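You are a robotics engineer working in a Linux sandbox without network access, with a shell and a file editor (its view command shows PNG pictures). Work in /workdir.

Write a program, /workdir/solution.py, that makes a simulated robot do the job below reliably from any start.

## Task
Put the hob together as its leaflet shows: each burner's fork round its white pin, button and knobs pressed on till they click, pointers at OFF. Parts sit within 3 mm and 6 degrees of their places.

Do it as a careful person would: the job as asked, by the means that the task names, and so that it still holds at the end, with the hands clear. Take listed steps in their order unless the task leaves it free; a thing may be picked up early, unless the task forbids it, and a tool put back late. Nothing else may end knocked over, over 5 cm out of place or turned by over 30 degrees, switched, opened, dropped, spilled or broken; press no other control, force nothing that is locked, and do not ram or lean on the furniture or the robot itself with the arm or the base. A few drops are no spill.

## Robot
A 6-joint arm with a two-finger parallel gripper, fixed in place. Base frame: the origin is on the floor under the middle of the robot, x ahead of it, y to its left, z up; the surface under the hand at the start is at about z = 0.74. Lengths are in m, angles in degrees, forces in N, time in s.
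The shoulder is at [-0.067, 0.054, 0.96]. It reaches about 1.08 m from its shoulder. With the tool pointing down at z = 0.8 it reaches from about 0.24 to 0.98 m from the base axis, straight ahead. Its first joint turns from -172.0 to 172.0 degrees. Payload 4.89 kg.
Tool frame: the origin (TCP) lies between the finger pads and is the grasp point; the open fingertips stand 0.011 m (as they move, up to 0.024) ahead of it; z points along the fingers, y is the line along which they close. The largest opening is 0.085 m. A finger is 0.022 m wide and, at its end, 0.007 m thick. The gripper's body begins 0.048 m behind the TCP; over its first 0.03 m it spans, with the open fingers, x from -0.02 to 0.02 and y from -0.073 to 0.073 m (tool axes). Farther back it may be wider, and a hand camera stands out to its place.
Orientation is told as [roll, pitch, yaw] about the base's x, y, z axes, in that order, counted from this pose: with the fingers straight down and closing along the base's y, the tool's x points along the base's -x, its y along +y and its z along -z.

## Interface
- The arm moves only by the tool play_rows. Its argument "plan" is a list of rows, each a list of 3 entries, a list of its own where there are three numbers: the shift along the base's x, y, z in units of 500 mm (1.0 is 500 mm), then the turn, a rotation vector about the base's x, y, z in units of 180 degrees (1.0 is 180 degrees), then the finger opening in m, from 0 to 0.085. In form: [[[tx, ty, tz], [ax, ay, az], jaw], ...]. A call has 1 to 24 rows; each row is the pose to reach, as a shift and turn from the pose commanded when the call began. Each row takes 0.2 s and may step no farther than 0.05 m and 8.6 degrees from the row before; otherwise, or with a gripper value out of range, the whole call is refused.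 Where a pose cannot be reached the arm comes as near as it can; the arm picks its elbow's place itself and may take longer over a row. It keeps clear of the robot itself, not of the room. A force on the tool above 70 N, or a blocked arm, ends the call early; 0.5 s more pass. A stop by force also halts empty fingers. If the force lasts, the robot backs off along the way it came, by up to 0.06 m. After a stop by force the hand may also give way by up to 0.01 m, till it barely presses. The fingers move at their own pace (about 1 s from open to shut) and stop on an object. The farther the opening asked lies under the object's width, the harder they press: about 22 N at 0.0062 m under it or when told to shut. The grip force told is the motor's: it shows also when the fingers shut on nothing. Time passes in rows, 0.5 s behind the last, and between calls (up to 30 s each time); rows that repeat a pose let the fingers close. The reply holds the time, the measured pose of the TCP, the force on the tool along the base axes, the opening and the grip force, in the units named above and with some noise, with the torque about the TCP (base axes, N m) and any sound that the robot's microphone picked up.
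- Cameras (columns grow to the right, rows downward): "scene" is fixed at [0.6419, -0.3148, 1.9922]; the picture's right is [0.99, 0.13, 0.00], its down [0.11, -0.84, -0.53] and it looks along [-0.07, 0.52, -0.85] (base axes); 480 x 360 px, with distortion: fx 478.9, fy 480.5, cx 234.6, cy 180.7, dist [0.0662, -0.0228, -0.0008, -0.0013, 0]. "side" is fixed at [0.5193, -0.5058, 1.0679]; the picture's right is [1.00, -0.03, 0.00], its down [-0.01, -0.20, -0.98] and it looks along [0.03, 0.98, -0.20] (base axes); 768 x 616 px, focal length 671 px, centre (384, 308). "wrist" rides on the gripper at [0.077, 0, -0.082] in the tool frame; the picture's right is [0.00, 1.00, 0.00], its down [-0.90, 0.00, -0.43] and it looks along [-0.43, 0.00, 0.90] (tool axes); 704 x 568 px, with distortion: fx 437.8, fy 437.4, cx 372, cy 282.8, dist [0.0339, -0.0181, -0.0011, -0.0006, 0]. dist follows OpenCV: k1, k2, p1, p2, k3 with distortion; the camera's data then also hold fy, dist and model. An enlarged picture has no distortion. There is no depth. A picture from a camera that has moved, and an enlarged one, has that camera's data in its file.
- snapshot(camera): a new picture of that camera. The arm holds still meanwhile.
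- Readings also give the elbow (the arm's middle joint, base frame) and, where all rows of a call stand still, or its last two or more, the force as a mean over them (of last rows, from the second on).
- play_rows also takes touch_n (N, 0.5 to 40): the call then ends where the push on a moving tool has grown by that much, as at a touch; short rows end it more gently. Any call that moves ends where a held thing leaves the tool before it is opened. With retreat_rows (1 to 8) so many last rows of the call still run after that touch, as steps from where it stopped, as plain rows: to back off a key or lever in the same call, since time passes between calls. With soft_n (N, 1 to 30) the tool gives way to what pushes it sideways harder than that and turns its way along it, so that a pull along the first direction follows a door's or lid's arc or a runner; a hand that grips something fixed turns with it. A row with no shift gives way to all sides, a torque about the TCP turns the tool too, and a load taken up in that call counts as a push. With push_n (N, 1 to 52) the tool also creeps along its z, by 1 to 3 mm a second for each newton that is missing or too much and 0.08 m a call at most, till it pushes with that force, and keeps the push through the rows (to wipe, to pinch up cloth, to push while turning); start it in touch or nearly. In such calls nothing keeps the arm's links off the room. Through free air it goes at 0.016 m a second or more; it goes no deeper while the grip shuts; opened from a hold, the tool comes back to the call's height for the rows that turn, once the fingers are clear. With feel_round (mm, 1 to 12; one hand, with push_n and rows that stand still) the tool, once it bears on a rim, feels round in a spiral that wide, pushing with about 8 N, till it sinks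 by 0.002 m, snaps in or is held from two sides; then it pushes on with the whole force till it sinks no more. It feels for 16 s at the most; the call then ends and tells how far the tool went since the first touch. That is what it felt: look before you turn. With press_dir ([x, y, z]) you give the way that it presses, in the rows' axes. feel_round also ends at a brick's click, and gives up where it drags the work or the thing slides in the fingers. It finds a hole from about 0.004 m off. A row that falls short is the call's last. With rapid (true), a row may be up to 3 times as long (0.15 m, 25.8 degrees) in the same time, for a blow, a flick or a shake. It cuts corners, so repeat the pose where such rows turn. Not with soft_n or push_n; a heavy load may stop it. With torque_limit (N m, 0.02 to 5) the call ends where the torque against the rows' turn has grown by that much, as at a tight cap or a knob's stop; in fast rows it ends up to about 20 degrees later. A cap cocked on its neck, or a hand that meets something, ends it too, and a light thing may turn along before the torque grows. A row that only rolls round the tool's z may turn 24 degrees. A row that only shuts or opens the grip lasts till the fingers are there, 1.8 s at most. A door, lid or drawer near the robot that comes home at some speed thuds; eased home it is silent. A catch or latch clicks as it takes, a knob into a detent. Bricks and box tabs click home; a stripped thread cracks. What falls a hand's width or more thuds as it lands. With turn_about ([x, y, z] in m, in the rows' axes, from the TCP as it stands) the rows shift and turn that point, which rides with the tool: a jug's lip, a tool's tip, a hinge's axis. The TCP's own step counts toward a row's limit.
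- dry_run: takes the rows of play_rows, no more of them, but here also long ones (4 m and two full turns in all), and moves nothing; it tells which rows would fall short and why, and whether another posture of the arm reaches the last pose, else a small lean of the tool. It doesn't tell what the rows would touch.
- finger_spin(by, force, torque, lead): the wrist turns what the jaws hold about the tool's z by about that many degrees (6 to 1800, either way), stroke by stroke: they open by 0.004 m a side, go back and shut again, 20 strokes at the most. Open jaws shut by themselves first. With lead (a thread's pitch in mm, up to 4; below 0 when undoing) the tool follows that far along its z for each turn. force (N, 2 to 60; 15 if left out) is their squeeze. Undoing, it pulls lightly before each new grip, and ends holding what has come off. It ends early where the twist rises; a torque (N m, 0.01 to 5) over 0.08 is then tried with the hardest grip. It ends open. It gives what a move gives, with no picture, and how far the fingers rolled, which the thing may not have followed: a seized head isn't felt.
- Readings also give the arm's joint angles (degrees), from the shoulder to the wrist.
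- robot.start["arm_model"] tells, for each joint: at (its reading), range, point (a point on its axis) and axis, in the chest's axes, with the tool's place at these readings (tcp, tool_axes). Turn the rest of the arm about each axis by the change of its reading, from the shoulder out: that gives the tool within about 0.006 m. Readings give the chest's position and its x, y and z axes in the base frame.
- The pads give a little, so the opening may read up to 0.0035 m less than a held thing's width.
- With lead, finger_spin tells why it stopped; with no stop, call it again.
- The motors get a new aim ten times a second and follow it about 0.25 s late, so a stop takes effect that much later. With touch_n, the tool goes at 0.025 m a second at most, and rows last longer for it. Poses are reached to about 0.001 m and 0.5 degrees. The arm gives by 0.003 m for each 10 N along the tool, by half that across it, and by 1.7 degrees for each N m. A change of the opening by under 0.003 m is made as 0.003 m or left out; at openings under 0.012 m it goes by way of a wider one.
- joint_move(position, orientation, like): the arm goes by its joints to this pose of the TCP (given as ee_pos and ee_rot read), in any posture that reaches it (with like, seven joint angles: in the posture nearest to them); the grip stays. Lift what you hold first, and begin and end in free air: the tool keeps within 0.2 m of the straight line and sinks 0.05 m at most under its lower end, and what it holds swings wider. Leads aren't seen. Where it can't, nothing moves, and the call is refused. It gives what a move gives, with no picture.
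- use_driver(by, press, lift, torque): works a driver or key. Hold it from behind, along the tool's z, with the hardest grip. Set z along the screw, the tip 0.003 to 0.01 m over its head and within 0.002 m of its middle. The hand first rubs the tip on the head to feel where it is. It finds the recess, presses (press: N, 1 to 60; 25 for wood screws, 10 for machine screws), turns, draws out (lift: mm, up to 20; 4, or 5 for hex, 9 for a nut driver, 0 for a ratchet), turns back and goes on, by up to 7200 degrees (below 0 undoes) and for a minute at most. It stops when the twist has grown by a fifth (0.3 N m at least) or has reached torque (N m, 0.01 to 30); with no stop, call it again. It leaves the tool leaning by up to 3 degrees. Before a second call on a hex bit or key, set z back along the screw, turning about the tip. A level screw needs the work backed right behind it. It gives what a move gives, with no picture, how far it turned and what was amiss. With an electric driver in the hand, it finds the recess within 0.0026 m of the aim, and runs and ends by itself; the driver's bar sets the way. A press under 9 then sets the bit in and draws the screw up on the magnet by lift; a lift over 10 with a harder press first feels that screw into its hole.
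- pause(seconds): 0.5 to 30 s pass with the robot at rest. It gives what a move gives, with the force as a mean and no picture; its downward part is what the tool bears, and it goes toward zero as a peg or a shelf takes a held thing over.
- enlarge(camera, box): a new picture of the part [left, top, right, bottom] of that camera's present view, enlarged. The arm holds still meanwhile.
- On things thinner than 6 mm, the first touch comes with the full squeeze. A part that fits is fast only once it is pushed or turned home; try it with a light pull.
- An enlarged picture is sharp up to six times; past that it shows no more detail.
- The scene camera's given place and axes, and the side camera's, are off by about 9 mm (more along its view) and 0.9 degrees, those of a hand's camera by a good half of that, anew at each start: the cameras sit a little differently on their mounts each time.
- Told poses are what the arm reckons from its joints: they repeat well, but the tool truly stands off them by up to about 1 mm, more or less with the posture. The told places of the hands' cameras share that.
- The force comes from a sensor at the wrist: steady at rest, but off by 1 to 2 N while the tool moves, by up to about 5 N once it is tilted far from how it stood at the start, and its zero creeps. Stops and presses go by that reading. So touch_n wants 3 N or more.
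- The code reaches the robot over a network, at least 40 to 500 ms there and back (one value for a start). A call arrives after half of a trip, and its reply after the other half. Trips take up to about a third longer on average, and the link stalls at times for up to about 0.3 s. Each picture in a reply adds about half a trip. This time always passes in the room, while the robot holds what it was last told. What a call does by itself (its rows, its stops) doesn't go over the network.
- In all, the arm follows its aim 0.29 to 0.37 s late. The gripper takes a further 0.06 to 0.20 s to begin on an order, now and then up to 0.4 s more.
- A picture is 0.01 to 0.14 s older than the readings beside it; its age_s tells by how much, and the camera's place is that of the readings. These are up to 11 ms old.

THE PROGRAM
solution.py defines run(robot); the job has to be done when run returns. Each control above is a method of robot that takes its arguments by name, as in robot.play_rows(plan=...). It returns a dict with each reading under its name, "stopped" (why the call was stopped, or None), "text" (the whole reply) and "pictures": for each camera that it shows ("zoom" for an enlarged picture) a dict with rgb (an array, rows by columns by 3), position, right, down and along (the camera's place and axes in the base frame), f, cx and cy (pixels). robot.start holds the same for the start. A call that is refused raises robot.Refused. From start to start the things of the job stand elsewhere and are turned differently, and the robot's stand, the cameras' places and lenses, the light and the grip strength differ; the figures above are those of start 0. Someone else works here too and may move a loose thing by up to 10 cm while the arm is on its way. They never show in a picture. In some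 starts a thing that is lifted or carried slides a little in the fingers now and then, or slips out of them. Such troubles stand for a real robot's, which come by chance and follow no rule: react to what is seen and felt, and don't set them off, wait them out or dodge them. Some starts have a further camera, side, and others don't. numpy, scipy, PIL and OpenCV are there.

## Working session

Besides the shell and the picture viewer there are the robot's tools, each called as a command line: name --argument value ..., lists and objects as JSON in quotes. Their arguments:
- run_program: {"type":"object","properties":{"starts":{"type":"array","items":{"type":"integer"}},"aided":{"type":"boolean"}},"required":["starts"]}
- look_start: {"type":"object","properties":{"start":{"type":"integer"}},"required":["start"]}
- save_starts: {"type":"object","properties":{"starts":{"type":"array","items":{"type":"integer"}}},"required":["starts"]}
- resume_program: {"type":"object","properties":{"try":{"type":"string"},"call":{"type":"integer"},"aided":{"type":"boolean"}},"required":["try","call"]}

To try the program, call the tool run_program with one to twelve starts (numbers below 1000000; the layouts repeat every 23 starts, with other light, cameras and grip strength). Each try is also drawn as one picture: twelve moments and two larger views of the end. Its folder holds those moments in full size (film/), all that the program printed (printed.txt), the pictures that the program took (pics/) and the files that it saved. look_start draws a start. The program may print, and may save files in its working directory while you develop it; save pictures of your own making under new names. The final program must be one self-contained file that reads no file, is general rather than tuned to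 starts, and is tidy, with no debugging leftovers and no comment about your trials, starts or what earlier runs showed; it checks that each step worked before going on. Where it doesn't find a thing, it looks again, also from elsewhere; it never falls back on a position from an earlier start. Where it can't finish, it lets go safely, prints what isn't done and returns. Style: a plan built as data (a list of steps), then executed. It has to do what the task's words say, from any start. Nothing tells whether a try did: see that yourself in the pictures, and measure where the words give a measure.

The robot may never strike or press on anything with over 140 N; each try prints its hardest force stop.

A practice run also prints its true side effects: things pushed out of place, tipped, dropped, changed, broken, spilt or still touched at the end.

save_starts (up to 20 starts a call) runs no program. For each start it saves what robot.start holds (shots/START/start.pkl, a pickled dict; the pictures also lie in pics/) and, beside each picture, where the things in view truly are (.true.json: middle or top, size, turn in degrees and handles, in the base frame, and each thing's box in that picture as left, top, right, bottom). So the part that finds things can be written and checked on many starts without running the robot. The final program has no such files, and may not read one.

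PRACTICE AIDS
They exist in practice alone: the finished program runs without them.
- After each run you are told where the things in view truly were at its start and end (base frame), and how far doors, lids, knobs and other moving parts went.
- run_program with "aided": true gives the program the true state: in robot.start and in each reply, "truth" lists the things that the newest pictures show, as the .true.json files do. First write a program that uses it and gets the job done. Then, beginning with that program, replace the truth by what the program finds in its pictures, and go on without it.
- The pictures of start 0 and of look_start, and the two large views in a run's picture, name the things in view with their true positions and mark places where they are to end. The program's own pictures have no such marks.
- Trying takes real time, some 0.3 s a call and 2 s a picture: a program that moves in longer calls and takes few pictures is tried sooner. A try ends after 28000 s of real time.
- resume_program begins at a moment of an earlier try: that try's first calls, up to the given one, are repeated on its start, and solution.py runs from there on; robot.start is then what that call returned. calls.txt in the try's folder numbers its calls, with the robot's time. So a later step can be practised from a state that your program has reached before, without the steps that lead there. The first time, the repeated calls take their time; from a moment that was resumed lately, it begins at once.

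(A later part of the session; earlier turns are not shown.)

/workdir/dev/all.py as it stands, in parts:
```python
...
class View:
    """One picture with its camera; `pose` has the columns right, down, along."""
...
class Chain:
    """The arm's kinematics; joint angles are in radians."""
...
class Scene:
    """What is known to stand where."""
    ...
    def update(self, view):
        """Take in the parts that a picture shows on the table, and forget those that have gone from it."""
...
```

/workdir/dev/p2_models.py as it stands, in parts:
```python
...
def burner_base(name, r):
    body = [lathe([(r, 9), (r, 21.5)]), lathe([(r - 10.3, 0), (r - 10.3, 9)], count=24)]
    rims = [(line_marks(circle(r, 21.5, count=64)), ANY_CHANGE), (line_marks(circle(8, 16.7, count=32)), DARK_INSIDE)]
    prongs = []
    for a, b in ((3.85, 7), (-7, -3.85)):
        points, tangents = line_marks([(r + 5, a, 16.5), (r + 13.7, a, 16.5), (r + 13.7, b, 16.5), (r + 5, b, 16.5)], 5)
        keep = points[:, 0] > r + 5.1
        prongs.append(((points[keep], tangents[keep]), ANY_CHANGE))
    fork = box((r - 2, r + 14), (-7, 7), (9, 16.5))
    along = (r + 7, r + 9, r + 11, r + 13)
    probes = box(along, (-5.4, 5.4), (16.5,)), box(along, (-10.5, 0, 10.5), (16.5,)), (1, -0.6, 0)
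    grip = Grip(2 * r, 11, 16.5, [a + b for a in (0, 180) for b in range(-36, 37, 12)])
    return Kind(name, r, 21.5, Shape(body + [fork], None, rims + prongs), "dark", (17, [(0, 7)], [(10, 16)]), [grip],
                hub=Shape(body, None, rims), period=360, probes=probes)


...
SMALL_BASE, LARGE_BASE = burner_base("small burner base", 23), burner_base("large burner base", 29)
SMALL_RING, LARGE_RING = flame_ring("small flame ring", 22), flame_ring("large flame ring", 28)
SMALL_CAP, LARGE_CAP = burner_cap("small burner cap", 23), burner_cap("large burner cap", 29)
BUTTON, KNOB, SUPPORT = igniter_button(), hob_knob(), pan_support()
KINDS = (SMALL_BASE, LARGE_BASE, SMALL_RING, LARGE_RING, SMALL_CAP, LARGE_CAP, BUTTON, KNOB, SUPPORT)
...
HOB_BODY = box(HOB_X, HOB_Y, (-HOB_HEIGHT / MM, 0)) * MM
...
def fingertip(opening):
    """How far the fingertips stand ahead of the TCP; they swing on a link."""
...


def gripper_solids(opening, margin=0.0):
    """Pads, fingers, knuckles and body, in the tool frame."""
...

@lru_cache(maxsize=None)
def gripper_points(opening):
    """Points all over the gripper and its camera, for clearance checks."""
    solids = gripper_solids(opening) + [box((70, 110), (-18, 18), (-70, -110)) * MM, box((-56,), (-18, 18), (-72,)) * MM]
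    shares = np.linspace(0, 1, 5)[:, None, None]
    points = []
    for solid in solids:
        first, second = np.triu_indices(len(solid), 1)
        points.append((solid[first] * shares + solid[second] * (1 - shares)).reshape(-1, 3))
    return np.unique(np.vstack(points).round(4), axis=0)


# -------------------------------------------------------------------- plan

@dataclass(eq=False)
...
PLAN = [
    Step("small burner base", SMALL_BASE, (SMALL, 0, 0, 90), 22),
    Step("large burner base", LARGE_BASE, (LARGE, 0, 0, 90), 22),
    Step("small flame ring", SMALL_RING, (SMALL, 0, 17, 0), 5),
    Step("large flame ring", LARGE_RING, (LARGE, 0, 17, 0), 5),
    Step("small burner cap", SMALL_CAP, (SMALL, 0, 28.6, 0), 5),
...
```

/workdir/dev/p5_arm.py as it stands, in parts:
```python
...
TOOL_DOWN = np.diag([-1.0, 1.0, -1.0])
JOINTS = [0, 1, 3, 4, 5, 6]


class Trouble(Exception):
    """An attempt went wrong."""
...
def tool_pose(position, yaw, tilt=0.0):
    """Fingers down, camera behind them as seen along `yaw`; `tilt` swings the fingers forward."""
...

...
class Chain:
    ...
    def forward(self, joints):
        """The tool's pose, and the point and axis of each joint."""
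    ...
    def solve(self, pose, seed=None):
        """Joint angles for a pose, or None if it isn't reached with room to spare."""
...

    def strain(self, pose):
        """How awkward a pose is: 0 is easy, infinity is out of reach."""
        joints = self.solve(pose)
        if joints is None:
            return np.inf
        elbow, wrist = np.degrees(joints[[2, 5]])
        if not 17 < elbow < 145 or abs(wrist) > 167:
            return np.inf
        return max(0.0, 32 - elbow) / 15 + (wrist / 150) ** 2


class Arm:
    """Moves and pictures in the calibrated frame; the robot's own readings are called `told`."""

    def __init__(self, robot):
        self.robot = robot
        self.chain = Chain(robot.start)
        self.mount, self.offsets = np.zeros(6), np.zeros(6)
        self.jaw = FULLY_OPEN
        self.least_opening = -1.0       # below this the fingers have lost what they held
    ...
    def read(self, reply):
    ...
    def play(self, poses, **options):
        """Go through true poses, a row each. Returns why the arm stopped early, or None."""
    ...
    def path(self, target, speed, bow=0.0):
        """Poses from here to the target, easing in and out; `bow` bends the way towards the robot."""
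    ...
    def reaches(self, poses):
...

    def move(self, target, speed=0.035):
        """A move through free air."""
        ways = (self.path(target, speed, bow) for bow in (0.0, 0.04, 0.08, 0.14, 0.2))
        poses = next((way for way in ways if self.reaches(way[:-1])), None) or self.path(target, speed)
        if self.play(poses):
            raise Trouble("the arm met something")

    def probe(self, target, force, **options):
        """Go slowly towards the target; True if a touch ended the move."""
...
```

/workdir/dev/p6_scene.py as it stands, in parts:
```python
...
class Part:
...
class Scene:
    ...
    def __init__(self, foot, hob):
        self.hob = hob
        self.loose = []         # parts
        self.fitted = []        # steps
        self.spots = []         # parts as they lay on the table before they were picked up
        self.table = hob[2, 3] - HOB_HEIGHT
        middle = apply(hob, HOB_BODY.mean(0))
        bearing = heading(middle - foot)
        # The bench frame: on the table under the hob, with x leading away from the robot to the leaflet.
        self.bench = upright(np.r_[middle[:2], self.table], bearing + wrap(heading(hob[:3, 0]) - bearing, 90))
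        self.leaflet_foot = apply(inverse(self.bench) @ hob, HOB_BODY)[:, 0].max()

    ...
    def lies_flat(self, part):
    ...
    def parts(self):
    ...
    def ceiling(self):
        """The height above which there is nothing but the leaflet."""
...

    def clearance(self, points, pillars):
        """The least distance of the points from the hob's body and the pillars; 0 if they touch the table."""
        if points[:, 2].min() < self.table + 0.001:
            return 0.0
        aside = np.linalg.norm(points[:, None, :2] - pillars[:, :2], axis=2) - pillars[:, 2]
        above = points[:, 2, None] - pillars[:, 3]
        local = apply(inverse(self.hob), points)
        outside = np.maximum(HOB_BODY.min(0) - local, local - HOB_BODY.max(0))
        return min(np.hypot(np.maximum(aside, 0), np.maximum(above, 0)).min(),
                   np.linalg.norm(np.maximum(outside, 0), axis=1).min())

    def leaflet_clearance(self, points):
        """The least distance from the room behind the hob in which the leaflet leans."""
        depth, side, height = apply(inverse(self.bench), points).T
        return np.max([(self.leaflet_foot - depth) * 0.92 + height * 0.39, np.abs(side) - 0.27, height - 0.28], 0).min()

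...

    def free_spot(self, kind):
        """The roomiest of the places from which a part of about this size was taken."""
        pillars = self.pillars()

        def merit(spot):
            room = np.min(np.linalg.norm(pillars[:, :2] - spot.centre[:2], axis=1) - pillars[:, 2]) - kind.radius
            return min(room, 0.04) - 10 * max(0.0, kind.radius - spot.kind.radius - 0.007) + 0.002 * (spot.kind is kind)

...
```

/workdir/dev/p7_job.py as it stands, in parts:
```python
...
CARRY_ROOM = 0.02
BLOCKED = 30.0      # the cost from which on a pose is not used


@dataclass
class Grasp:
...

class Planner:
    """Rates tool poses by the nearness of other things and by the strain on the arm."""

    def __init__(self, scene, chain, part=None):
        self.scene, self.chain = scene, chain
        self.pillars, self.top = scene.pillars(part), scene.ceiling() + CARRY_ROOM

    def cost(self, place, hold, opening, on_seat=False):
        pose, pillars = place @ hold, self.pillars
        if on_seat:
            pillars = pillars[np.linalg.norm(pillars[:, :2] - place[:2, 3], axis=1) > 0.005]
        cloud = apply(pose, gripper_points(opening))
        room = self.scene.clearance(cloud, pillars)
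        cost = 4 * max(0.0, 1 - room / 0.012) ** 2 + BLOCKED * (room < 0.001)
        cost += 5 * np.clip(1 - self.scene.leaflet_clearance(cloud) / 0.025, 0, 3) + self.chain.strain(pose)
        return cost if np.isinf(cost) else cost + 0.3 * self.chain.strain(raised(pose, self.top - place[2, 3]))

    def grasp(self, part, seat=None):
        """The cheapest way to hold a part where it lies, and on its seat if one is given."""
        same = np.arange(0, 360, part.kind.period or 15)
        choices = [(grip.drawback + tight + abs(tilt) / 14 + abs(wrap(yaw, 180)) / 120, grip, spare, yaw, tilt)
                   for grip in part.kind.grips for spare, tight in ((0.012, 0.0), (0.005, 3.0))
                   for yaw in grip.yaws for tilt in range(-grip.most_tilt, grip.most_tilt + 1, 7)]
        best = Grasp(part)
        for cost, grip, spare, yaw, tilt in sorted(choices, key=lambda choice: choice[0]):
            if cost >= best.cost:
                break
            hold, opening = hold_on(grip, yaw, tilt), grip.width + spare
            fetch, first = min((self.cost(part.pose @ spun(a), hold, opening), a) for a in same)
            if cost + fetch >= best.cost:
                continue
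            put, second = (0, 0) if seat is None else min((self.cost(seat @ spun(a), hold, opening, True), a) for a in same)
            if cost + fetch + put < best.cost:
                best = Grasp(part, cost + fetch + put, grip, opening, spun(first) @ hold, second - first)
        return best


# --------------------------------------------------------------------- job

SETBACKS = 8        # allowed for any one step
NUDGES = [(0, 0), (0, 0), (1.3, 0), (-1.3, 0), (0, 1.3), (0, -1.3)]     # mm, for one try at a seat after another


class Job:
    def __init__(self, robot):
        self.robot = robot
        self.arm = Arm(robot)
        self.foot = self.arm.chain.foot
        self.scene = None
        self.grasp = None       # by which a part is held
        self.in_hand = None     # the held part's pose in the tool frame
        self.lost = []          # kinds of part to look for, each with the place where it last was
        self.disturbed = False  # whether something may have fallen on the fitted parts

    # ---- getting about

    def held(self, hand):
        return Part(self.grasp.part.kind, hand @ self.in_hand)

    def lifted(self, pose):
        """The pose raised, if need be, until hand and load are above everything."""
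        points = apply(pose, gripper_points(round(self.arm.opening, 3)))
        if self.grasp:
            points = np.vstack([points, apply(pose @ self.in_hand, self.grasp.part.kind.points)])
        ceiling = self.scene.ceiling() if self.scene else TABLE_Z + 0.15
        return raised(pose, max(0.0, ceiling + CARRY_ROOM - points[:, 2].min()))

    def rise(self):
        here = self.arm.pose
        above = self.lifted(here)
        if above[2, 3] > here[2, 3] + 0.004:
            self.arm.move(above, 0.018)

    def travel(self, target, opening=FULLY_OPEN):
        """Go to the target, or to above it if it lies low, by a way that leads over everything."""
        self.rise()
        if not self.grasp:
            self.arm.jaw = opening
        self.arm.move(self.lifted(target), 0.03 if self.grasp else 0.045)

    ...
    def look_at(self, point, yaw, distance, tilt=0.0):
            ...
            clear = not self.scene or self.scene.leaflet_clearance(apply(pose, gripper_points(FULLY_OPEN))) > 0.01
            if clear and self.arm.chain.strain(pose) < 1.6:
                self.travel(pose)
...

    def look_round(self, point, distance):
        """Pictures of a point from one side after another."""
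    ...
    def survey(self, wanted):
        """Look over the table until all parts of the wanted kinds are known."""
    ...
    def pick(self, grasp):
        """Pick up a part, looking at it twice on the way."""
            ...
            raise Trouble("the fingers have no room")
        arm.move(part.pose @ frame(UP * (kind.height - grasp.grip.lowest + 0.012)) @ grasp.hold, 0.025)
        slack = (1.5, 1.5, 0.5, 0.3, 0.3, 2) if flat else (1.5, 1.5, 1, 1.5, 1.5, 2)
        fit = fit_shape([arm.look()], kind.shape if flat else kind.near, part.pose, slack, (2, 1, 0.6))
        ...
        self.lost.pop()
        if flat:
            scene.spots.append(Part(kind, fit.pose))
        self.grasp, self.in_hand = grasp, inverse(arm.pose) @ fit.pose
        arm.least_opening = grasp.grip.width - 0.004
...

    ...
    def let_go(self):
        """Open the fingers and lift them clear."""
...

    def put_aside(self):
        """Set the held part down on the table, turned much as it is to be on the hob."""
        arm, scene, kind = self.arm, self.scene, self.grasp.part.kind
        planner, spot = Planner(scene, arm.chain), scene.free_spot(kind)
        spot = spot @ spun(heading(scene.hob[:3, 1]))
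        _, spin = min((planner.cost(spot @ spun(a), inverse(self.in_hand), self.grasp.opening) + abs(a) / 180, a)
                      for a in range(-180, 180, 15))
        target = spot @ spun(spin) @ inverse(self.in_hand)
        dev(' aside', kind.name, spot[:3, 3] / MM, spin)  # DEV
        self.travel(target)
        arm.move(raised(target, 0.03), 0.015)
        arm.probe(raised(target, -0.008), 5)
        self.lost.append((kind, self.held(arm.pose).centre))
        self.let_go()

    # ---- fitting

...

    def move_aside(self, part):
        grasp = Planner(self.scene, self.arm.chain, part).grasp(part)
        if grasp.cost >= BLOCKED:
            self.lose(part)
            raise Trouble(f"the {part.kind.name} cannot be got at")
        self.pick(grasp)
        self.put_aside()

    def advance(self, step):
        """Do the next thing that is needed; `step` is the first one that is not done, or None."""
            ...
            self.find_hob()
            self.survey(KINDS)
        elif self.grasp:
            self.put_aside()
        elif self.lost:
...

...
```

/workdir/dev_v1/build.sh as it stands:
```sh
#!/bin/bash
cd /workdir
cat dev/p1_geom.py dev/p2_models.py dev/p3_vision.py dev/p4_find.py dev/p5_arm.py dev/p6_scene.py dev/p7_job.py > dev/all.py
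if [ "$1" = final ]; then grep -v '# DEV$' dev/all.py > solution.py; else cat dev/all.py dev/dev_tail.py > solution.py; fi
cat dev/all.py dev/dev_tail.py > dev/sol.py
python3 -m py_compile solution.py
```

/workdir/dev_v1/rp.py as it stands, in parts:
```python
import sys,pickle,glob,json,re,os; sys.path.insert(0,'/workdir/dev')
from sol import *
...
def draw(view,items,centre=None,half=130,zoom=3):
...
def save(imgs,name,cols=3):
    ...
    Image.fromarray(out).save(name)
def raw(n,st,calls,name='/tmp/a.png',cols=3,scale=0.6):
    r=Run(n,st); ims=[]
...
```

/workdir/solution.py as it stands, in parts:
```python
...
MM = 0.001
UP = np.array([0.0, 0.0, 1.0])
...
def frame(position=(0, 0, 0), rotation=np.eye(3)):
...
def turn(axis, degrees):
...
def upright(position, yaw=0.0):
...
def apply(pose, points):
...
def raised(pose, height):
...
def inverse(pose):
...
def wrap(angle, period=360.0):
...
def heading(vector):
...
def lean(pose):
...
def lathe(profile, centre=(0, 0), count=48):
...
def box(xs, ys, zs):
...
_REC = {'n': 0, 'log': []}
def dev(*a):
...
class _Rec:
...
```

```bash
cd /workdir; rm -rf dev_v2; cp -r dev dev_v2; python3 - <<'E'
import re
def sub(p,old,new):
    s=open(p).read(); assert s.count(old)==1,(p,old,s.count(old)); open(p,'w').write(s.replace(old,new))
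def cut(p,a,b,new):
    s=open(p).read(); i=s.index(a); j=s.index(b,i) if b else len(s); open(p,'w').write(s[:i]+new+s[j:])
cut('dev/p2_models.py','@lru_cache','# -------------------------------------------------------------------- plan','''@lru_cache(maxsize=None)
def gripper_points(opening):
    """Points all over the gripper, its camera and its mount, for clearance checks."""
    camera = np.array([(x, y, z) for x, z in ((92, -74), (62, -87), (99, -97), (73, -112)) for y in (-16, 16)])
    solids = gripper_solids(opening) + [camera * MM, box((-56,), (-18, 18), (-72, -114)) * MM]
    shares = np.linspace(0, 1, 5)[:, None, None]
    points = [lathe([(39, z) for z in (-95, -125, -155, -185)], count=16) * MM]
    for solid in solids:
        first, second = np.triu_indices(len(solid), 1)
        points.append((solid[first] * shares + solid[second] * (1 - shares)).reshape(-1, 3))
    return np.unique(np.vstack(points).round(4), axis=0)


''')
sub('dev/p2_models.py','fork = box((r - 2, r + 14), (-7, 7), (9, 16.5))','fork = box(np.arange(r - 2, r + 15, 4), (-7, 7), (9, 16.5))')
cut('dev/p5_arm.py','    def strain(self, pose):','class Arm:','''    def wrist(self, joints):
        """The middles of the three wrist joints."""
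        tool, points, axes = self.forward(joints)
        return np.array([points[3], points[4], points[4] + (tool[:3, 3] - points[4]) @ axes[4] * axes[4]])


def strain(joints):
    """How awkward a posture is: 0 is easy, infinity is out of the question."""
    if joints is None:
        return np.inf
    elbow, bend, roll = np.degrees(joints[[2, 4, 5]])
    if not 17 < elbow < 145 or not 25 < bend < 137 or abs(roll) > 167:
        return np.inf
    return max(0.0, 32 - elbow) / 15 + (roll / 150) ** 2


''')
sub('dev/p5_arm.py','JOINTS = [0, 1, 3, 4, 5, 6]','JOINTS = [0, 1, 3, 4, 5, 6]\nWRIST_RADIUS = 0.07')
cut('dev/p5_arm.py','    def move(self, target','        if self.play(poses):','''    def move(self, target, speed, adjust=None):
        """A move through free air; `adjust` may alter each pose on the way."""
        ways = [self.path(target, speed, bow) for bow in (0.0, 0.04, 0.08, 0.14, 0.2)]
        poses = next((way for way in ways if self.reaches(way[:-1])), ways[0])
        poses = [adjust(pose) for pose in poses] if adjust else poses
''')
cut('dev/p6_scene.py','    def clearance(self','    def leaflet_clearance','''    def clearance(self, points, pillars):
        """The least distance of the points from the hob's body and the pillars."""
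        aside = np.linalg.norm(points[:, None, :2] - pillars[:, :2], axis=2) - pillars[:, 2]
        above = points[:, 2, None] - pillars[:, 3]
        local = apply(inverse(self.hob), points)
        outside = np.maximum(HOB_BODY.min(0) - local, local - HOB_BODY.max(0))
        return min(np.hypot(np.maximum(aside, 0), np.maximum(above, 0)).min(),
                   np.linalg.norm(np.maximum(outside, 0), axis=1).min())

''')
cut('dev/p6_scene.py','    def free_spot(self',None,'''    def free_spots(self, kind):
        """The roomiest places on the table for a part, each with the room round it.

        They lie between places where parts have stood, and thus well inside the table's edges."""
        pillars, spots = self.pillars(), []
        between = {(round((a[0] + b[0]) / 2, 2), round((a[1] + b[1]) / 2, 2)) for a in self.used for b in self.used}
        places = [np.array([[x, y, self.table]]) for x, y in between]
        rooms = [min(self.clearance(at, pillars), self.leaflet_clearance(at)) - kind.radius for at in places]
        for room, (at,) in sorted(zip(rooms, places), key=lambda entry: -entry[0]):
            if room > 0.004 and all(np.linalg.norm(at - other) > 0.05 for other, _ in spots):
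                spots.append((at, room))
        return spots[:8]

''')
sub('dev/p6_scene.py','        self.spots = []         # parts as they lay on the table before they were picked up\n','        self.used = []          # places at which parts stood on the table at first\n')
cut('dev/p7_job.py','class Planner:','    def grasp(self, part','''class Planner:
    """Rates tool poses by the nearness of other things and by the strain on the arm."""

    def __init__(self, scene, chain, part=None):
        self.scene, self.chain = scene, chain
        self.pillars, self.top = scene.pillars(part), scene.ceiling() + CARRY_ROOM

    def cost(self, place, hold, opening, on_seat=False):
        scene, pose, pillars = self.scene, place @ hold, self.pillars
        cloud = apply(pose, gripper_points(opening))
        joints = self.chain.solve(pose) if cloud[:, 2].min() > scene.table + 0.001 else None
        if joints is None:
            return np.inf
        if on_seat:
            pillars = pillars[np.linalg.norm(pillars[:, :2] - place[:2, 3], axis=1) > 0.005]
        wrist = self.chain.wrist(joints)
        elbow_room = min(scene.clearance(wrist, pillars), scene.leaflet_clearance(wrist), wrist[:, 2].min() - scene.table)
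        room = min(scene.clearance(cloud, pillars), elbow_room - WRIST_RADIUS)
        cost = 4 * max(0.0, 1 - room / 0.012) ** 2 + BLOCKED * (room < 0.001)
        cost += 5 * np.clip(1 - scene.leaflet_clearance(cloud) / 0.025, 0, 6) + strain(joints)
        return cost + 0.3 * strain(self.chain.solve(raised(pose, self.top - place[2, 3]), joints))

    def cheapest(self, choices, opening):
        """Of choices (cost of its own, place, hold), the one that costs least in all, with that cost."""
        best = (np.inf, None, None)
        for own, place, hold in sorted(choices, key=lambda choice: choice[0]):
            if own >= min(best[0], BLOCKED):
                break
            best = min(best, (own + self.cost(place, hold, opening), place, hold), key=lambda choice: choice[0])
        return best

''')
sub('dev/p7_job.py','''        return best


# --------------------------------------------------------------------- job''','''        return best

    def righting_grasp(self, part):
        """The way to hold a round part across its rim that lets it be set down most nearly upright."""
        grip, best = part.kind.grips[-1], Grasp(part)
        choices = []
        for yaw in range(0, 360, 10):
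            for tilt in range(-180, 180, 5):
                pinch = tool_pose(UP * grip.bearing, yaw, tilt)
                down = -(part.pose @ pinch)[2, :3]
                if down[2] < 0.45 or abs(down[1]) > 0.55:
                    continue
                _, across, along = apply(inverse(pinch), part.kind.points).T
                own = max(0, tilt - 45, -62 - tilt) / 8 + 5 * abs(down[1]) + 0.5 * (1 - down[2])
                for drawback, (past, aside) in enumerate(PAD_SHIFTS):
                    if not np.any((abs(across) > grip.width / 2 + MM) & (along < past + 0.003)):
                        shift = (-np.sign(down[0]) * aside, 0, past - fingertip(grip.width))
                        choices.append((own + 0.6 * drawback, part.pose, pinch @ frame(shift)))
        for spare, tight in SPARES:
            cost, _, hold = self.cheapest(choices, grip.width + spare)
            if cost + tight < best.cost:
                best = Grasp(part, cost + tight, grip, grip.width + spare, hold)
        return best

    def set_down(self, kind, in_hand, opening, near):
        """The tool's pose that stands a held part on the table as nearly upright as can be, or None."""
        spots, choices = self.scene.free_spots(kind), []
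        for tilt in range(-72, 57, 4):
            hand = tool_pose((0, 0, 0), 0, tilt)
            pose = hand @ in_hand
            lowest = apply(pose, kind.points)[:, 2].min()
            height = max(-lowest, 0.004 - apply(hand, gripper_points(opening))[:, 2].min())
            hold = frame(UP * height - apply(pose, kind.centre) * (1, 1, 0)) @ hand
            for yaw in range(0, 360, 15):
                askew = abs(wrap(yaw + heading(pose[:3, 0]) - heading(self.scene.hob[:3, 1]), kind.period or 1))
                own = lean(pose) / 8 + (height + lowest) / 0.006 + askew / 180
                choices += [(own + 4 * max(0.0, 1 - room / 0.06) + 2 * np.linalg.norm(at - near), upright(at, yaw), hold)
                            for at, room in spots]
        cost, place, hold = self.cheapest(choices, opening)
        return place @ hold if cost < BLOCKED else None


# --------------------------------------------------------------------- job''')
sub('dev/p7_job.py','for spare, tight in ((0.012, 0.0), (0.005, 3.0))','for spare, tight in SPARES')
sub('dev/p7_job.py','''BLOCKED = 30.0      # the cost from which on a pose is not used
''','''BLOCKED = 30.0                              # the cost from which on a pose is not used
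SPARES = ((0.012, 0.0), (0.005, 3.0))       # how much wider than the part the fingers may open, and at what cost
PAD_SHIFTS = np.array([(7, 0), (5, 3), (4, 5.5), (3, 7.5)]) * MM    # past the pinch, and to its upper side
''')
sub('dev/p7_job.py','self.arm.move(self.lifted(target), 0.03 if self.grasp else 0.045)','self.arm.move(self.lifted(target), 0.03 if self.grasp else 0.045, self.lifted)')
sub('dev/p7_job.py','self.arm.chain.strain(pose) < 1.6','strain(self.arm.chain.solve(pose)) < 1.6')
sub('dev/p7_job.py','''        if flat:
            scene.spots.append(Part(kind, fit.pose))
''','')
sub('dev/p7_job.py','''            self.survey(KINDS)
        elif''','''            self.survey(KINDS)
            self.scene.used = [part.centre for part in self.scene.loose]
        elif''')
sub('dev/p7_job.py','''        arm.move(part.pose @ frame(UP * (kind.height - grasp.grip.lowest + 0.012)) @ grasp.hold, 0.025)
''','''        target = part.pose @ grasp.hold
        back = UP - target[2, 1] * target[:3, 1]
        arm.move(frame(back * (kind.height - grasp.grip.lowest + 0.012)) @ target, 0.025)
''')
cut('dev/p7_job.py','    def put_aside(self):','    # ---- fitting','''    def put_aside(self):
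        """Set the held part down on the table; one that is upside down is left to tip over the rest of the way."""
        arm, part = self.arm, self.held(self.arm.pose)
        target = Planner(self.scene, arm.chain).set_down(part.kind, self.in_hand, self.grasp.opening, part.centre)
        if target is None:
            raise Trouble(f"there is no room to set the {part.kind.name} down")
        dev(' aside', part.kind.name, self.held(target).centre / MM, 'lean', round(lean(self.held(target).pose)), 'hand', round(180 - lean(target)))  # DEV
        self.travel(target)
        arm.move(raised(target, 0.015), 0.015)
        arm.probe(raised(target, -0.002), 5)
        self.lost.append((part.kind, self.held(arm.pose).centre))
        self.let_go()

''')
cut('dev/p7_job.py','    def move_aside(self','        if grasp.cost >= BLOCKED','''    def move_aside(self, part):
        planner = Planner(self.scene, self.arm.chain, part)
        grasp = planner.grasp(part) if lean(part.pose) < 20 or part.kind is SUPPORT else Grasp(part)
        if grasp.cost >= BLOCKED and part.kind is not SUPPORT:
            grasp = planner.righting_grasp(part)
''')
E
cat > dev/x_tumble.py <<'E'

def run(robot):
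    _REC['file'] = open('log.txt', 'w')
    robot = _Rec(robot)
    job = Job(robot); arm = job.arm
    rng = np.random.default_rng(int(abs(robot.start['ee_pos'][0]) * 1e4))
    job.advance(PLAN[0]); scene = job.scene
    data = []
    try:
        for kind in (SMALL_BASE, LARGE_BASE, SMALL_RING, LARGE_RING, SMALL_CAP, LARGE_CAP, BUTTON, KNOB, KNOB):
            try:
                part = [p for p in scene.loose if p.kind is kind and scene.lies_flat(p)][0]
                grip = kind.grips[-1]; planner = Planner(scene, arm.chain, part)
                ch = [(0.6 * k + (42 - t) / 8, part.pose, tool_pose(UP * grip.bearing, y, t) @ frame((-aside, 0, past - fingertip(grip.width))))
                      for y in ((0, 180, 20, -20, 160, 200) if len(grip.yaws) == 14 else range(0, 360, 15)) for t in (42, 35) for k, (past, aside) in enumerate(PAD_SHIFTS)]
                cost, _, hold = planner.cheapest(ch, grip.width + 0.012)
                dev('TUMBLE', kind.name, cost)
                if cost >= BLOCKED: continue
                job.pick(Grasp(part, cost, grip, grip.width + 0.012, hold))
                tilt, extra = [(-70, 0.012), (-70, 0.03), (-48, 0.0), (-70, 0.08)][rng.integers(4)]
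                hand = tool_pose((0, 0, 0), 0, tilt); pose = hand @ job.in_hand
                h = max(-apply(pose, kind.points)[:, 2].min(), 0.004 - apply(hand, gripper_points(0.05))[:, 2].min()) + extra
                hold = frame(UP * h - apply(pose, kind.centre) * (1, 1, 0)) @ hand
                cost, place, hold = Planner(scene, arm.chain).cheapest([(4 * max(0, 1 - room / 0.08), upright(at, y), hold) for at, room in scene.free_spots(kind) for y in range(0, 360, 15)], 0.05)
                job.travel(place @ hold); arm.move(place @ hold, 0.012)
                dev('  release', tilt, extra, round(lean(job.held(arm.pose).pose)), place[:3, 3], cost)
                job.let_go()
                views, truth = [], None
                for v in islice(job.look_round(place[:3, 3] + UP * 0.03, 0.3), 3):
                    views.append(v); truth = _REC['log'][-1][2].get('truth') if truth is None else truth
                names = [t for t in (truth['things'] if isinstance(truth, dict) else truth)]
                near = min(names, key=lambda t: np.hypot(*(np.array(t['centre'][:2]) - place[:2, 3])) + (kind.name.split()[-1] not in t['name']))
                dev('  truth', near)
                for v in views: v.rgb = v.rgb.astype(np.uint8)
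                data.append((kind.name, place[:3, 3], near, [v.__dict__ for v in views], scene.hob, [(p.kind.name, p.pose) for p in scene.parts()]))
                scene.loose.append(Part(kind, frame(np.array(near['centre']) + (0, 0, 0.004), turn('x', 90))))
            except (Trouble, IndexError) as t:
                dev('TROUBLE', kind.name, t)
                if job.grasp and not isinstance(t, Dropped): raise
                job.grasp = None; arm.least_opening = -1
    finally:
        _pickle.dump(data, open('data.pkl', 'wb'))
E
dev/build.sh; cat dev/x_tumble.py >> solution.py
```

```text
(no output)
```

run_program --starts '[15,20,21,22]' --aided true

```text
start 15: the program ran to its end; ended at 318 s after 153 calls; force stops 0; side effects: none; picture: runs/016_start15/film.png
truly, at the start (base frame, m): tabletop hob middle [0.432, 0.589, 0.783], turned -47.0 degrees; small burner base middle [0.522, 0.322, 0.751], turned 117.0 degrees; small flame ring middle [0.251, 0.78, 0.748], turned -54.0 degrees; small burner cap middle [0.071, 0.738, 0.747], turned -179.0 degrees; pan support middle [0.217, 0.956, 0.766], turned 99.0 degrees; large burner base middle [0.259, 0.472, 0.751], turned -13.0 degrees; large flame ring middle [0.605, 0.191, 0.748], turned -132.0 degrees; large burner cap middle [0.622, 0.379, 0.747], turned 15.0 degrees; pan support middle [0.787, 0.337, 0.766], turned -152.0 degrees; hob knob middle [0.167, 0.64, 0.753], turned 75.0 degrees; hob knob middle [0.414, 0.347, 0.753], turned -45.0 degrees; igniter button middle [0.321, 0.383, 0.748], turned -151.0 degrees
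truly, at the end (base frame, m): tabletop hob middle [0.432, 0.589, 0.783], turned -47.0 degrees; small burner base middle [0.467, 0.269, 0.751], turned 133.0 degrees; small flame ring middle [0.223, 0.425, 0.748], turned -55.0 degrees; small burner cap middle [0.068, 0.743, 0.763], turned 105.0 degrees; pan support middle [0.217, 0.956, 0.766], turned 99.0 degrees; large burner base middle [0.171, 0.844, 0.751], turned -45.0 degrees; large flame ring middle [0.546, 0.212, 0.748], turned -157.0 degrees; large burner cap middle [0.615, 0.315, 0.747], turned 169.0 degrees; pan support middle [0.787, 0.337, 0.766], turned -152.0 degrees; hob knob middle [0.167, 0.64, 0.753], turned 75.0 degrees; hob knob middle [0.414, 0.347, 0.753], turned -45.0 degrees; igniter button middle [0.321, 0.383, 0.748], turned -151.0 degrees

start 20: the program crashed; ended at 399 s after 168 calls; force stops 1, the hardest at 87 N; side effects: sr small knob is still touched; picture: runs/016_start20/film.png
truly, at the start (base frame, m): tabletop hob middle [0.436, 0.705, 0.783], turned -47.0 degrees; small burner base middle [0.598, 0.32, 0.751], turned 140.0 degrees; small flame ring middle [0.121, 0.799, 0.748], turned -136.0 degrees; small burner cap middle [0.147, 0.699, 0.747], turned 117.0 degrees; pan support middle [0.235, 0.942, 0.766], turned 131.0 degrees; large burner base middle [0.02, 0.935, 0.751], turned -16.0 degrees; large flame ring middle [0.425, 0.436, 0.748], turned -135.0 degrees; large burner cap middle [0.558, 0.403, 0.747], turned -164.0 degrees; pan support middle [0.73, 0.505, 0.766], turned 32.0 degrees; hob knob middle [0.209, 0.631, 0.753], turned 159.0 degrees; hob knob middle [0.318, 0.573, 0.753], turned 52.0 degrees; igniter button middle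 [0.246, 0.582, 0.748], turned 85.0 degrees
truly, at the end (base frame, m): tabletop hob middle [0.436, 0.705, 0.783], turned -47.0 degrees; small burner base middle [0.643, 0.287, 0.751], turned 140.0 degrees; small flame ring middle [0.028, 0.807, 0.748], turned 174.0 degrees; small burner cap middle [0.188, 0.748, 0.747], turned 113.0 degrees; pan support middle [0.235, 0.942, 0.766], turned 131.0 degrees; large burner base middle [0.019, 0.929, 0.776], turned -105.0 degrees; large flame ring middle [0.379, 0.48, 0.748], turned 139.0 degrees; large burner cap middle [0.554, 0.382, 0.747], turned 15.0 degrees; pan support middle [0.73, 0.505, 0.766], turned 32.0 degrees; hob knob middle [0.196, 0.641, 0.811], turned 101.0 degrees; hob knob middle [0.318, 0.573, 0.753], turned 52.0 degrees; igniter button middle [0.259, 0.574, 0.75], turned -147.0 degrees
Traceback (most recent call last):
  File "solution.py", line 1688, in run
    job.travel(place @ hold); arm.move(place @ hold, 0.012)
                              ~~~~~~~~^^^^^^^^^^^^^^^^^^^^^
  File "solution.py", line 882, in move
    raise Trouble("the arm met something")
<run_path>.Trouble: the arm met something

start 21: the program ran to its end; ended at 388 s after 185 calls; force stops 0; side effects: sr large base on the floor; picture: runs/016_start21/film.png
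truly, at the start (base frame, m): tabletop hob middle [0.488, 0.645, 0.783], turned -138.0 degrees; small burner base middle [0.506, 0.249, 0.751], turned -85.0 degrees; small flame ring middle [0.159, 0.69, 0.748], turned 120.0 degrees; small burner cap middle [0.284, 0.525, 0.747], turned -123.0 degrees; pan support middle [0.31, 0.808, 0.766], turned -143.0 degrees; large burner base middle [0.07, 0.829, 0.751], turned -107.0 degrees; large flame ring middle [0.685, 0.229, 0.748], turned -161.0 degrees; large burner cap middle [0.595, 0.412, 0.747], turned -10.0 degrees; pan support middle [0.828, 0.341, 0.766], turned 11.0 degrees; hob knob middle [0.211, 0.576, 0.753], turned -88.0 degrees; hob knob middle [0.441, 0.351, 0.753], turned -68.0 degrees; igniter button middle [0.396, 0.385, 0.748], turned -2.0 degrees
truly, at the end (base frame, m): tabletop hob middle [0.488, 0.645, 0.783], turned -138.0 degrees; small burner base middle [0.535, 0.31, 0.751], turned -86.0 degrees; small flame ring middle [0.099, 0.699, 0.748], turned 40.0 degrees; small burner cap middle [0.199, 0.605, 0.747], turned 134.0 degrees; pan support middle [0.31, 0.808, 0.766], turned -143.0 degrees; large burner base middle [0.227, 0.036, 0.011], turned -110.0 degrees; large flame ring middle [0.71, 0.21, 0.748], turned -59.0 degrees; large burner cap middle [0.616, 0.393, 0.747], turned -153.0 degrees; pan support middle [0.828, 0.341, 0.766], turned 11.0 degrees; hob knob middle [0.215, 0.545, 0.753], turned -73.0 degrees; hob knob middle [0.061, 0.831, 0.757], turned -90.0 degrees; igniter button middle [0.501, 0.245, 0.75], turned 99.0 degrees

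start 22: the program ran to its end; ended at 425 s after 179 calls; force stops 0; side effects: none; picture: runs/016_start22/film.png
truly, at the start (base frame, m): tabletop hob middle [0.527, 0.673, 0.783], turned -43.0 degrees; small burner base middle [0.537, 0.391, 0.751], turned 113.0 degrees; small flame ring middle [0.19, 0.936, 0.748], turned 28.0 degrees; small burner cap middle [0.178, 0.843, 0.747], turned -159.0 degrees; pan support middle [0.394, 0.969, 0.766], turned 121.0 degrees; large burner base middle [0.29, 0.763, 0.751], turned -46.0 degrees; large flame ring middle [0.664, 0.417, 0.748], turned -101.0 degrees; large burner cap middle [0.73, 0.303, 0.747], turned 73.0 degrees; pan support middle [0.874, 0.472, 0.766], turned 147.0 degrees; hob knob middle [0.4, 0.541, 0.753], turned 152.0 degrees; hob knob middle [0.488, 0.453, 0.753], turned -25.0 degrees; igniter button middle [0.435, 0.486, 0.748], turned 31.0 degrees
truly, at the end (base frame, m): tabletop hob middle [0.527, 0.673, 0.783], turned -43.0 degrees; small burner base middle [0.503, 0.423, 0.752], turned 26.0 degrees; small flame ring middle [0.221, 0.779, 0.748], turned -67.0 degrees; small burner cap middle [0.716, 0.408, 0.747], turned -34.0 degrees; pan support middle [0.394, 0.969, 0.766], turned 121.0 degrees; large burner base middle [0.617, 0.252, 0.751], turned 88.0 degrees; large flame ring middle [0.598, 0.348, 0.748], turned -104.0 degrees; large burner cap middle [0.757, 0.254, 0.747], turned 44.0 degrees; pan support middle [0.874, 0.472, 0.766], turned 147.0 degrees; hob knob middle [0.636, 0.394, 0.753], turned 112.0 degrees; hob knob middle [0.482, 0.457, 0.753], turned -37.0 degrees; igniter button middle [0.695, 0.459, 0.75], turned -33.0 degrees
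```

```bash
cd /workdir; for s in 15 20 21 22; do echo == $s; grep -E "TUMBLE|release|truth|TROUBLE|!|SLID|grip 0\.[0-5]|close 0\.[0-6]" runs/016_start$s/log.txt | sed -E "s/'name': '[a-z ]*', //; s/'size': \[[^]]*\], //; s/, 'box.*//" | cut -c1-170; done
```

```text
== 15
[26] TUMBLE small burner base 0.05153307283477085
[37]   release -70 0.08 112 [0.51 0.27 0.74] 0.39026864623851926
[38]     ! 75.3 thud None [0.5282, 0.2743, 0.8522] 0.058
[46]   truth {'centre': [0.467, 0.269, 0.751], 'yaw': 133.0, 'tilt': 0, 'foot_top_z': [0.74, 0.762]}
[46] TUMBLE large burner base 0.19934989290212515
[55]   grip 0.41 0.83 d(-0.0 -0.4 -0.5 | -0.4 0.3 -0.2)
[55]   SLID 0.73 0.81 tool d(1.5 -0.1 -3.1 | 6.4 6.3 5.7)
[58]   release -70 0.03 118 [0.14 0.85 0.74] 1.212599408453784
[68]   truth {'centre': [0.171, 0.844, 0.751], 'yaw': -45.0, 'tilt': 180, 'foot_top_z': [0.74, 0.761]}
[68] TUMBLE small flame ring 1.6037770170489867
[78]   release -70 0.08 112 [0.26 0.46 0.74] 0.9130231571174796
[79]     ! 162.5 thud None [0.2729, 0.4733, 0.8516] 0.056
[87]   truth {'centre': [0.223, 0.425, 0.748], 'yaw': -55.0, 'tilt': 0, 'foot_top_z': [0.74, 0.756]}
[87] TUMBLE large flame ring 0.6024231175001116
[97]   release -70 0.08 112 [0.61 0.19 0.74] 0.0014680731411170574
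[106]   truth {'centre': [0.546, 0.212, 0.748], 'yaw': -157.0, 'tilt': 0, 'foot_top_z': [0.74, 0.756]}
[106] TUMBLE small burner cap 1.2012207264504968
[118]   release -48 0.0 91 [0.07 0.74 0.74] 0.09163923476612693
[127]   truth {'centre': [0.068, 0.743, 0.763], 'yaw': 105.0, 'tilt': 90, 'foot_top_z': [0.737, 0.789]}
[127] TUMBLE large burner cap 1.2048592225947927
[138]   release -70 0.012 111 [0.6  0.34 0.74] 0.05255001421738895
[148]   truth {'centre': [0.615, 0.315, 0.747], 'yaw': 169.0, 'tilt': 180, 'foot_top_z': [0.74, 0.753]}
[148] TUMBLE igniter button 1.525444242576512
[150] TROUBLE igniter button the fingers have no room
[150] TUMBLE knob 1.203349645081198
[153] TROUBLE knob the part is no longer where it was
[153] TROUBLE knob list index out of range
== 20
[26] TUMBLE small burner base 0.007417976521919034
[30]   close 0.1 1.0 d(0.3 0.6 0.2 | -0.0 -0.0 0.1)
[30] TROUBLE small burner base the part is no longer as it was
[30] TUMBLE large burner base 0.004663004006270457
[40]   grip 0.49 0.82 d(0.5 0.1 0.1 | 0.1 -0.0 0.0)
[43]   release -48 0.0 90 [0.02 0.93 0.74] 0.4552050023398033
[53]   truth {'centre': [0.019, 0.929, 0.776], 'yaw': -105.0, 'tilt': 90, 'foot_top_z': [0.74, 0.812]}
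[53] TUMBLE small flame ring 0.6000065916801685
[64]   release -70 0.03 112 [0.08 0.81 0.74] 0.42522365786201965
[74]   truth {'centre': [0.028, 0.807, 0.748], 'yaw': 174.0, 'tilt': 0, 'foot_top_z': [0.74, 0.756]}
[74] TUMBLE large flame ring 0.6023443346003691
[85]   release -70 0.03 112 [0.42 0.44 0.74] 2.2934106728459565
[95]   truth {'centre': [0.379, 0.48, 0.748], 'yaw': 139.0, 'tilt': 0, 'foot_top_z': [0.74, 0.756]}
[95] TUMBLE small burner cap 1.211477743496529
[103]   grip 0.44 0.68 d(-0.5 0.3 0.0 | -0.3 0.4 -0.2)
[103]   SLID 0.62 0.69 tool d(2.6 0.2 1.8 | -0.1 -9.1 0.9)
[106]   release -70 0.08 102 [0.13 0.75 0.74] 0.7351028985698707
[116]   truth {'centre': [0.188, 0.748, 0.747], 'yaw': 113.0, 'tilt': 180, 'foot_top_z': [0.74, 0.753]}
[116] TUMBLE large burner cap 0.600053838321029
[124]   grip 0.42 0.69 d(-0.1 -0.1 -0.2 | -0.2 0.4 -0.0)
[124]   SLID 0.69 0.74 tool d(-3.0 -0.2 3.0 | -0.0 -1.9 -0.0)
[127]   release -70 0.08 110 [0.51 0.38 0.74] 0.0025780917802837506
[136]   truth {'centre': [0.554, 0.382, 0.747], 'yaw': 15.0, 'tilt': 180, 'foot_top_z': [0.74, 0.753]}
[136] TUMBLE igniter button 1.2004568614031175
[148]   release -70 0.012 112 [0.25 0.58 0.74] 5.118325887697504
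[157]   truth {'centre': [0.259, 0.574, 0.75], 'yaw': -147.0, 'tilt': 86, 'foot_top_z': [0.735, 0.764]}
[157] TUMBLE knob 1.2077420800531513
[168]     ! 399.2 None stopped in row 10: the force on the tool passed it [0.2092, 0.6441, 0.8137] 0.0351
[168] TROUBLE knob the arm met something
== 21
[33] TUMBLE small burner base 0.0075645847296683805
[37]   close 0.11 1.0 d(0.8 -0.6 0.2 | 0.0 0.0 0.6)
[37] TROUBLE small burner base the part is no longer as it was
[37] TUMBLE large burner base 0.2674976870860469
[47]   grip 0.59 0.72 d(-0.1 -0.3 -0.1 | -0.4 -0.3 -0.3)
[50]   release -70 0.012 113 [0.5  0.25 0.74] 0.49782129011927295
[51]     ! 108.3 thud None [0.5169, 0.2506, 0.7842] 0.0701
[59]   truth {'centre': [0.535, 0.31, 0.751], 'yaw': -86.0, 'tilt': 0, 'foot_top_z': [0.74, 0.762]}
[59] TUMBLE small flame ring 0.6003818585659492
[71]   release -70 0.08 112 [0.14 0.7  0.74] 0.03902988382410045
[72]     ! 151.0 thud None [0.1598, 0.6994, 0.8525] 0.056
[81]   truth {'centre': [0.099, 0.699, 0.748], 'yaw': 40.0, 'tilt': 0, 'foot_top_z': [0.74, 0.756]}
[81] TUMBLE large flame ring 0.6022991039587909
[92]   release -70 0.012 112 [0.69 0.23 0.74] 0.2526915451538812
[102]   truth {'centre': [0.71, 0.21, 0.748], 'yaw': -59.0, 'tilt': 180, 'foot_top_z': [0.74, 0.756]}
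[102] TUMBLE small burner cap 1.202618528678108
[107]   close 0.58 1.0 d(0.2 0.3 0.2 | -0.1 -0.0 0.1)
[111]   grip 0.46 0.69 d(0.3 0.0 0.2 | -0.4 -0.3 0.3)
[111]   SLID 0.6 0.65 tool d(6.2 0.5 -6.4 | 0.2 23.2 1.3)
[115]   release -70 0.012 135 [0.21 0.58 0.74] 1.6053337208918113
[124]   truth {'centre': [0.199, 0.605, 0.747], 'yaw': 134.0, 'tilt': 180, 'foot_top_z': [0.74, 0.753]}
[124] TUMBLE large burner cap 1.217839756030995
[135]   release -70 0.012 111 [0.6  0.41 0.74] 0.5140720238300289
[145]   truth {'centre': [0.616, 0.393, 0.747], 'yaw': -153.0, 'tilt': 180, 'foot_top_z': [0.74, 0.753]}
[145] TUMBLE igniter button 1.22572676904747
[155]   release -48 0.0 90 [0.5  0.25 0.74] 6.988880172844649e-06
[164]   truth {'centre': [0.501, 0.245, 0.75], 'yaw': 99.0, 'tilt': 89, 'foot_top_z': [0.738, 0.761]}
[164] TUMBLE knob 1.2020385975839984
[172]   grip 0.59 0.8 d(0.0 0.3 0.0 | -0.5 -0.1 0.5)
[175]   release -48 0.0 90 [0.06 0.83 0.74] 0.20022257639293153
[185]   truth {'centre': [0.061, 0.831, 0.757], 'yaw': -90.0, 'tilt': 95, 'foot_top_z': [0.739, 0.776]}
[185] TROUBLE knob list index out of range
== 22
[26] TUMBLE small burner base 0.01632856623632855
[34]   grip 0.54 0.75 d(-0.2 0.3 0.2 | -0.1 0.1 0.2)
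[34]   SLID 0.68 0.77 tool d(-2.8 -0.4 0.1 | -0.3 8.9 -0.6)
[37]   release -70 0.012 121 [0.54 0.39 0.74] 1.9560210354949148
[47]   truth {'centre': [0.503, 0.423, 0.752], 'yaw': 26.0, 'tilt': 4, 'foot_top_z': [0.739, 0.765]}
[47] TUMBLE large burner base 0.31840468575871855
[55]   grip 0.55 0.82 d(0.2 -0.3 0.2 | -0.1 0.2 15.3)
[58]   release -70 0.03 112 [0.64 0.35 0.74] 3.2655950187867666
[68]   truth {'centre': [0.617, 0.252, 0.751], 'yaw': 88.0, 'tilt': 0, 'foot_top_z': [0.74, 0.761]}
[68] TUMBLE small flame ring 0.6000137120389191
[80]   release -70 0.08 112 [0.28 0.76 0.74] 2.2058853319455194
[90]   truth {'centre': [0.221, 0.779, 0.748], 'yaw': -67.0, 'tilt': 0, 'foot_top_z': [0.74, 0.756]}
[90] TUMBLE large flame ring 0.6165336105989666
[94]   close 0.0 1.0 d(0.0 0.0 0.0 | 0.0 0.0 0.0)
[94] TROUBLE large flame ring the part is no longer as it was
[94] TUMBLE small burner cap 1.2561420773060925
[103]   grip 0.5 0.69 d(-0.4 -0.2 -0.2 | -0.3 -0.0 -0.0)
[103]   SLID 0.64 0.68 tool d(-2.2 0.7 -2.7 | -0.0 10.6 3.6)
[106]   release -70 0.03 122 [0.71 0.43 0.74] 0.4600506231653597
[116]   truth {'centre': [0.716, 0.408, 0.747], 'yaw': -34.0, 'tilt': 180, 'foot_top_z': [0.74, 0.753]}
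[116] TUMBLE large burner cap 1.210515702076001
[124]   grip 0.59 0.69 d(0.4 -0.3 0.3 | -0.0 -1.0 0.0)
[127]   release -70 0.08 111 [0.73 0.3  0.74] 1.5330404574109122
[128]     ! 302.9 thud None [0.739, 0.2851, 0.8515] 0.07
[137]   truth {'centre': [0.757, 0.254, 0.747], 'yaw': 44.0, 'tilt': 180, 'foot_top_z': [0.74, 0.753]}
[137] TUMBLE igniter button 1.203211410216516
[148]   release -70 0.03 112 [0.61 0.38 0.74] 0.8921607740576087
[158]   truth {'centre': [0.695, 0.459, 0.75], 'yaw': -33.0, 'tilt': 89, 'foot_top_z': [0.738, 0.761]}
[158] TUMBLE knob 1.2001030569015139
[166]   grip 0.52 0.8 d(0.3 -0.0 -0.0 | -0.2 -0.1 0.8)
[166]   SLID 0.76 0.81 tool d(-1.4 -0.3 2.8 | -1.1 0.8 -1.8)
[169]   release -70 0.03 113 [0.61 0.38 0.74] 1.2673826270721626
[179]   truth {'centre': [0.636, 0.394, 0.753], 'yaw': 112.0, 'tilt': 124, 'foot_top_z': [0.731, 0.775]}
[179] TROUBLE knob list index out of range
```

View /workdir/runs/016_start20/film.png

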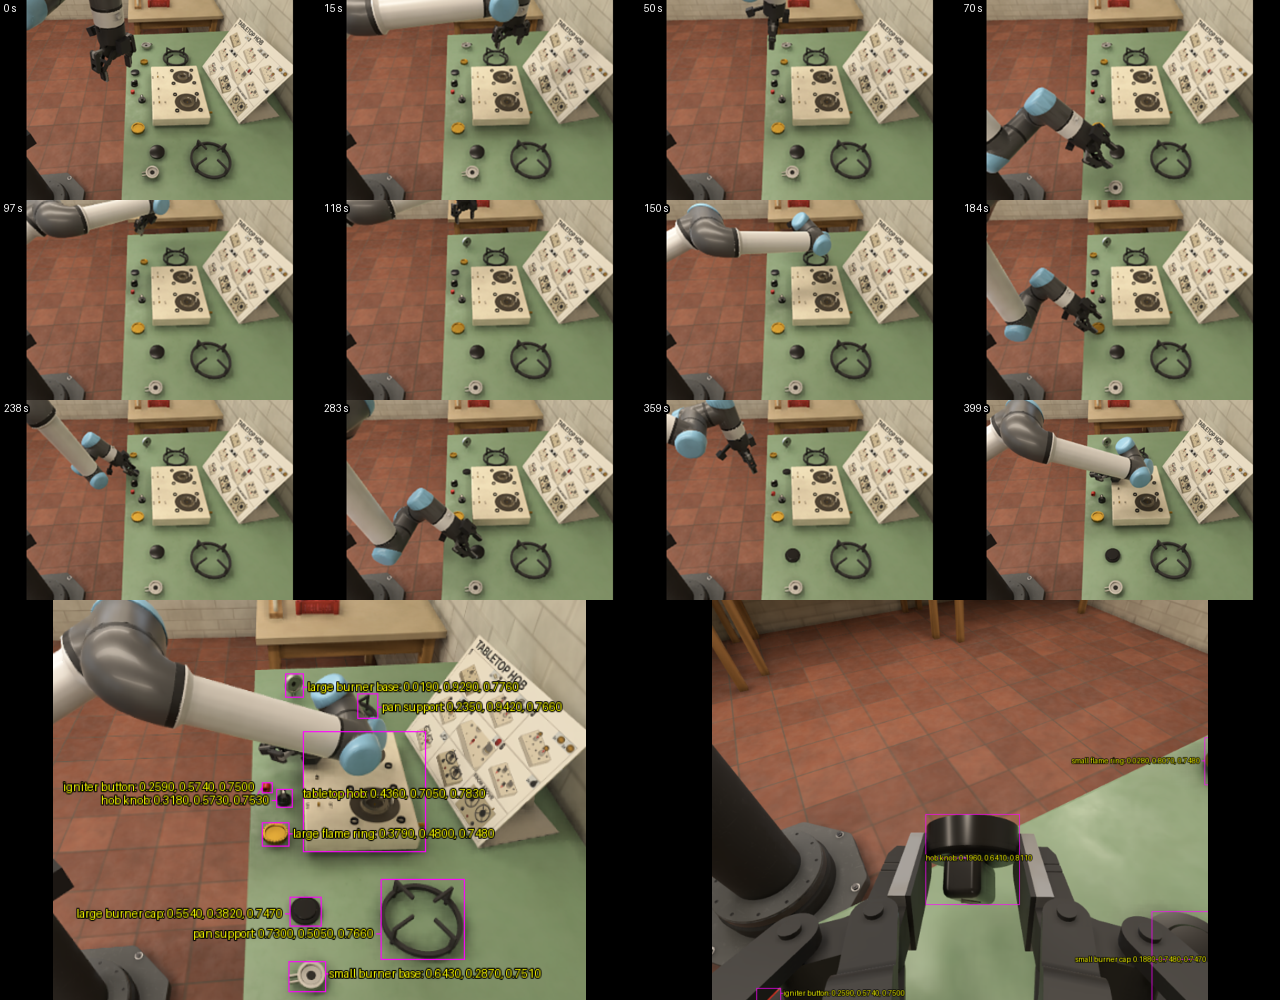

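```bash
cd /workdir; cat > dev/tum.py <<'E'
import sys; sys.path.insert(0,'/workdir/dev')
from rp import *
KN={k.name:k for k in KINDS}
def load(pattern):
    out=[]
    for f in sorted(glob.glob(f'/workdir/runs/{pattern}/data.pkl')):
        for name,at,truth,vs,hob,parts in pickle.load(open(f,'rb')):
            views=[]
            for d in vs:
                v=View.__new__(View); v.__dict__.update(d); v.rgb=v.rgb.astype(np.float32); views.append(v)
            if name.split()[-1] in truth['name'] and (name.split()[0] in truth['name']): out.append((KN[name],at,truth,views,hob,[Part(KN[n],p) for n,p in parts],f.split('/')[-2]))
    return out
E
cat > /tmp/t1.py <<'E'
import sys; sys.path.insert(0,'/workdir/dev')
from tum import *
D=load('016_*')
d=[x for x in D if x[6]=='016_start20'][-1]
st=pickle.load(open('shots/20/start.pkl','rb')); ch=Chain(st); sc=Scene(ch.foot,d[4])
best=min((sc.clearance(apply(tool_pose((0.2092,0.6441,0.8137),y,-70),gripper_points(0.035)),sc.pillars()),y) for y in (30,45,60)); print('clearance at the stop',best)
ims=[]
for kind,at,t,views,hob,parts,n in D:
    if t['tilt']>20:
        i=draw(views[0],[],centre=np.array(t['centre']),half=60,zoom=3); cv2.putText(i,f"{kind.name} {t['tilt']}",(5,18),0,.6,(255,255,0),2); ims.append(i)
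save(ims,'/tmp/a.png',5)
E
python3 /tmp/t1.py
```

```text
clearance at the stop (np.float64(0.0), 30)
```

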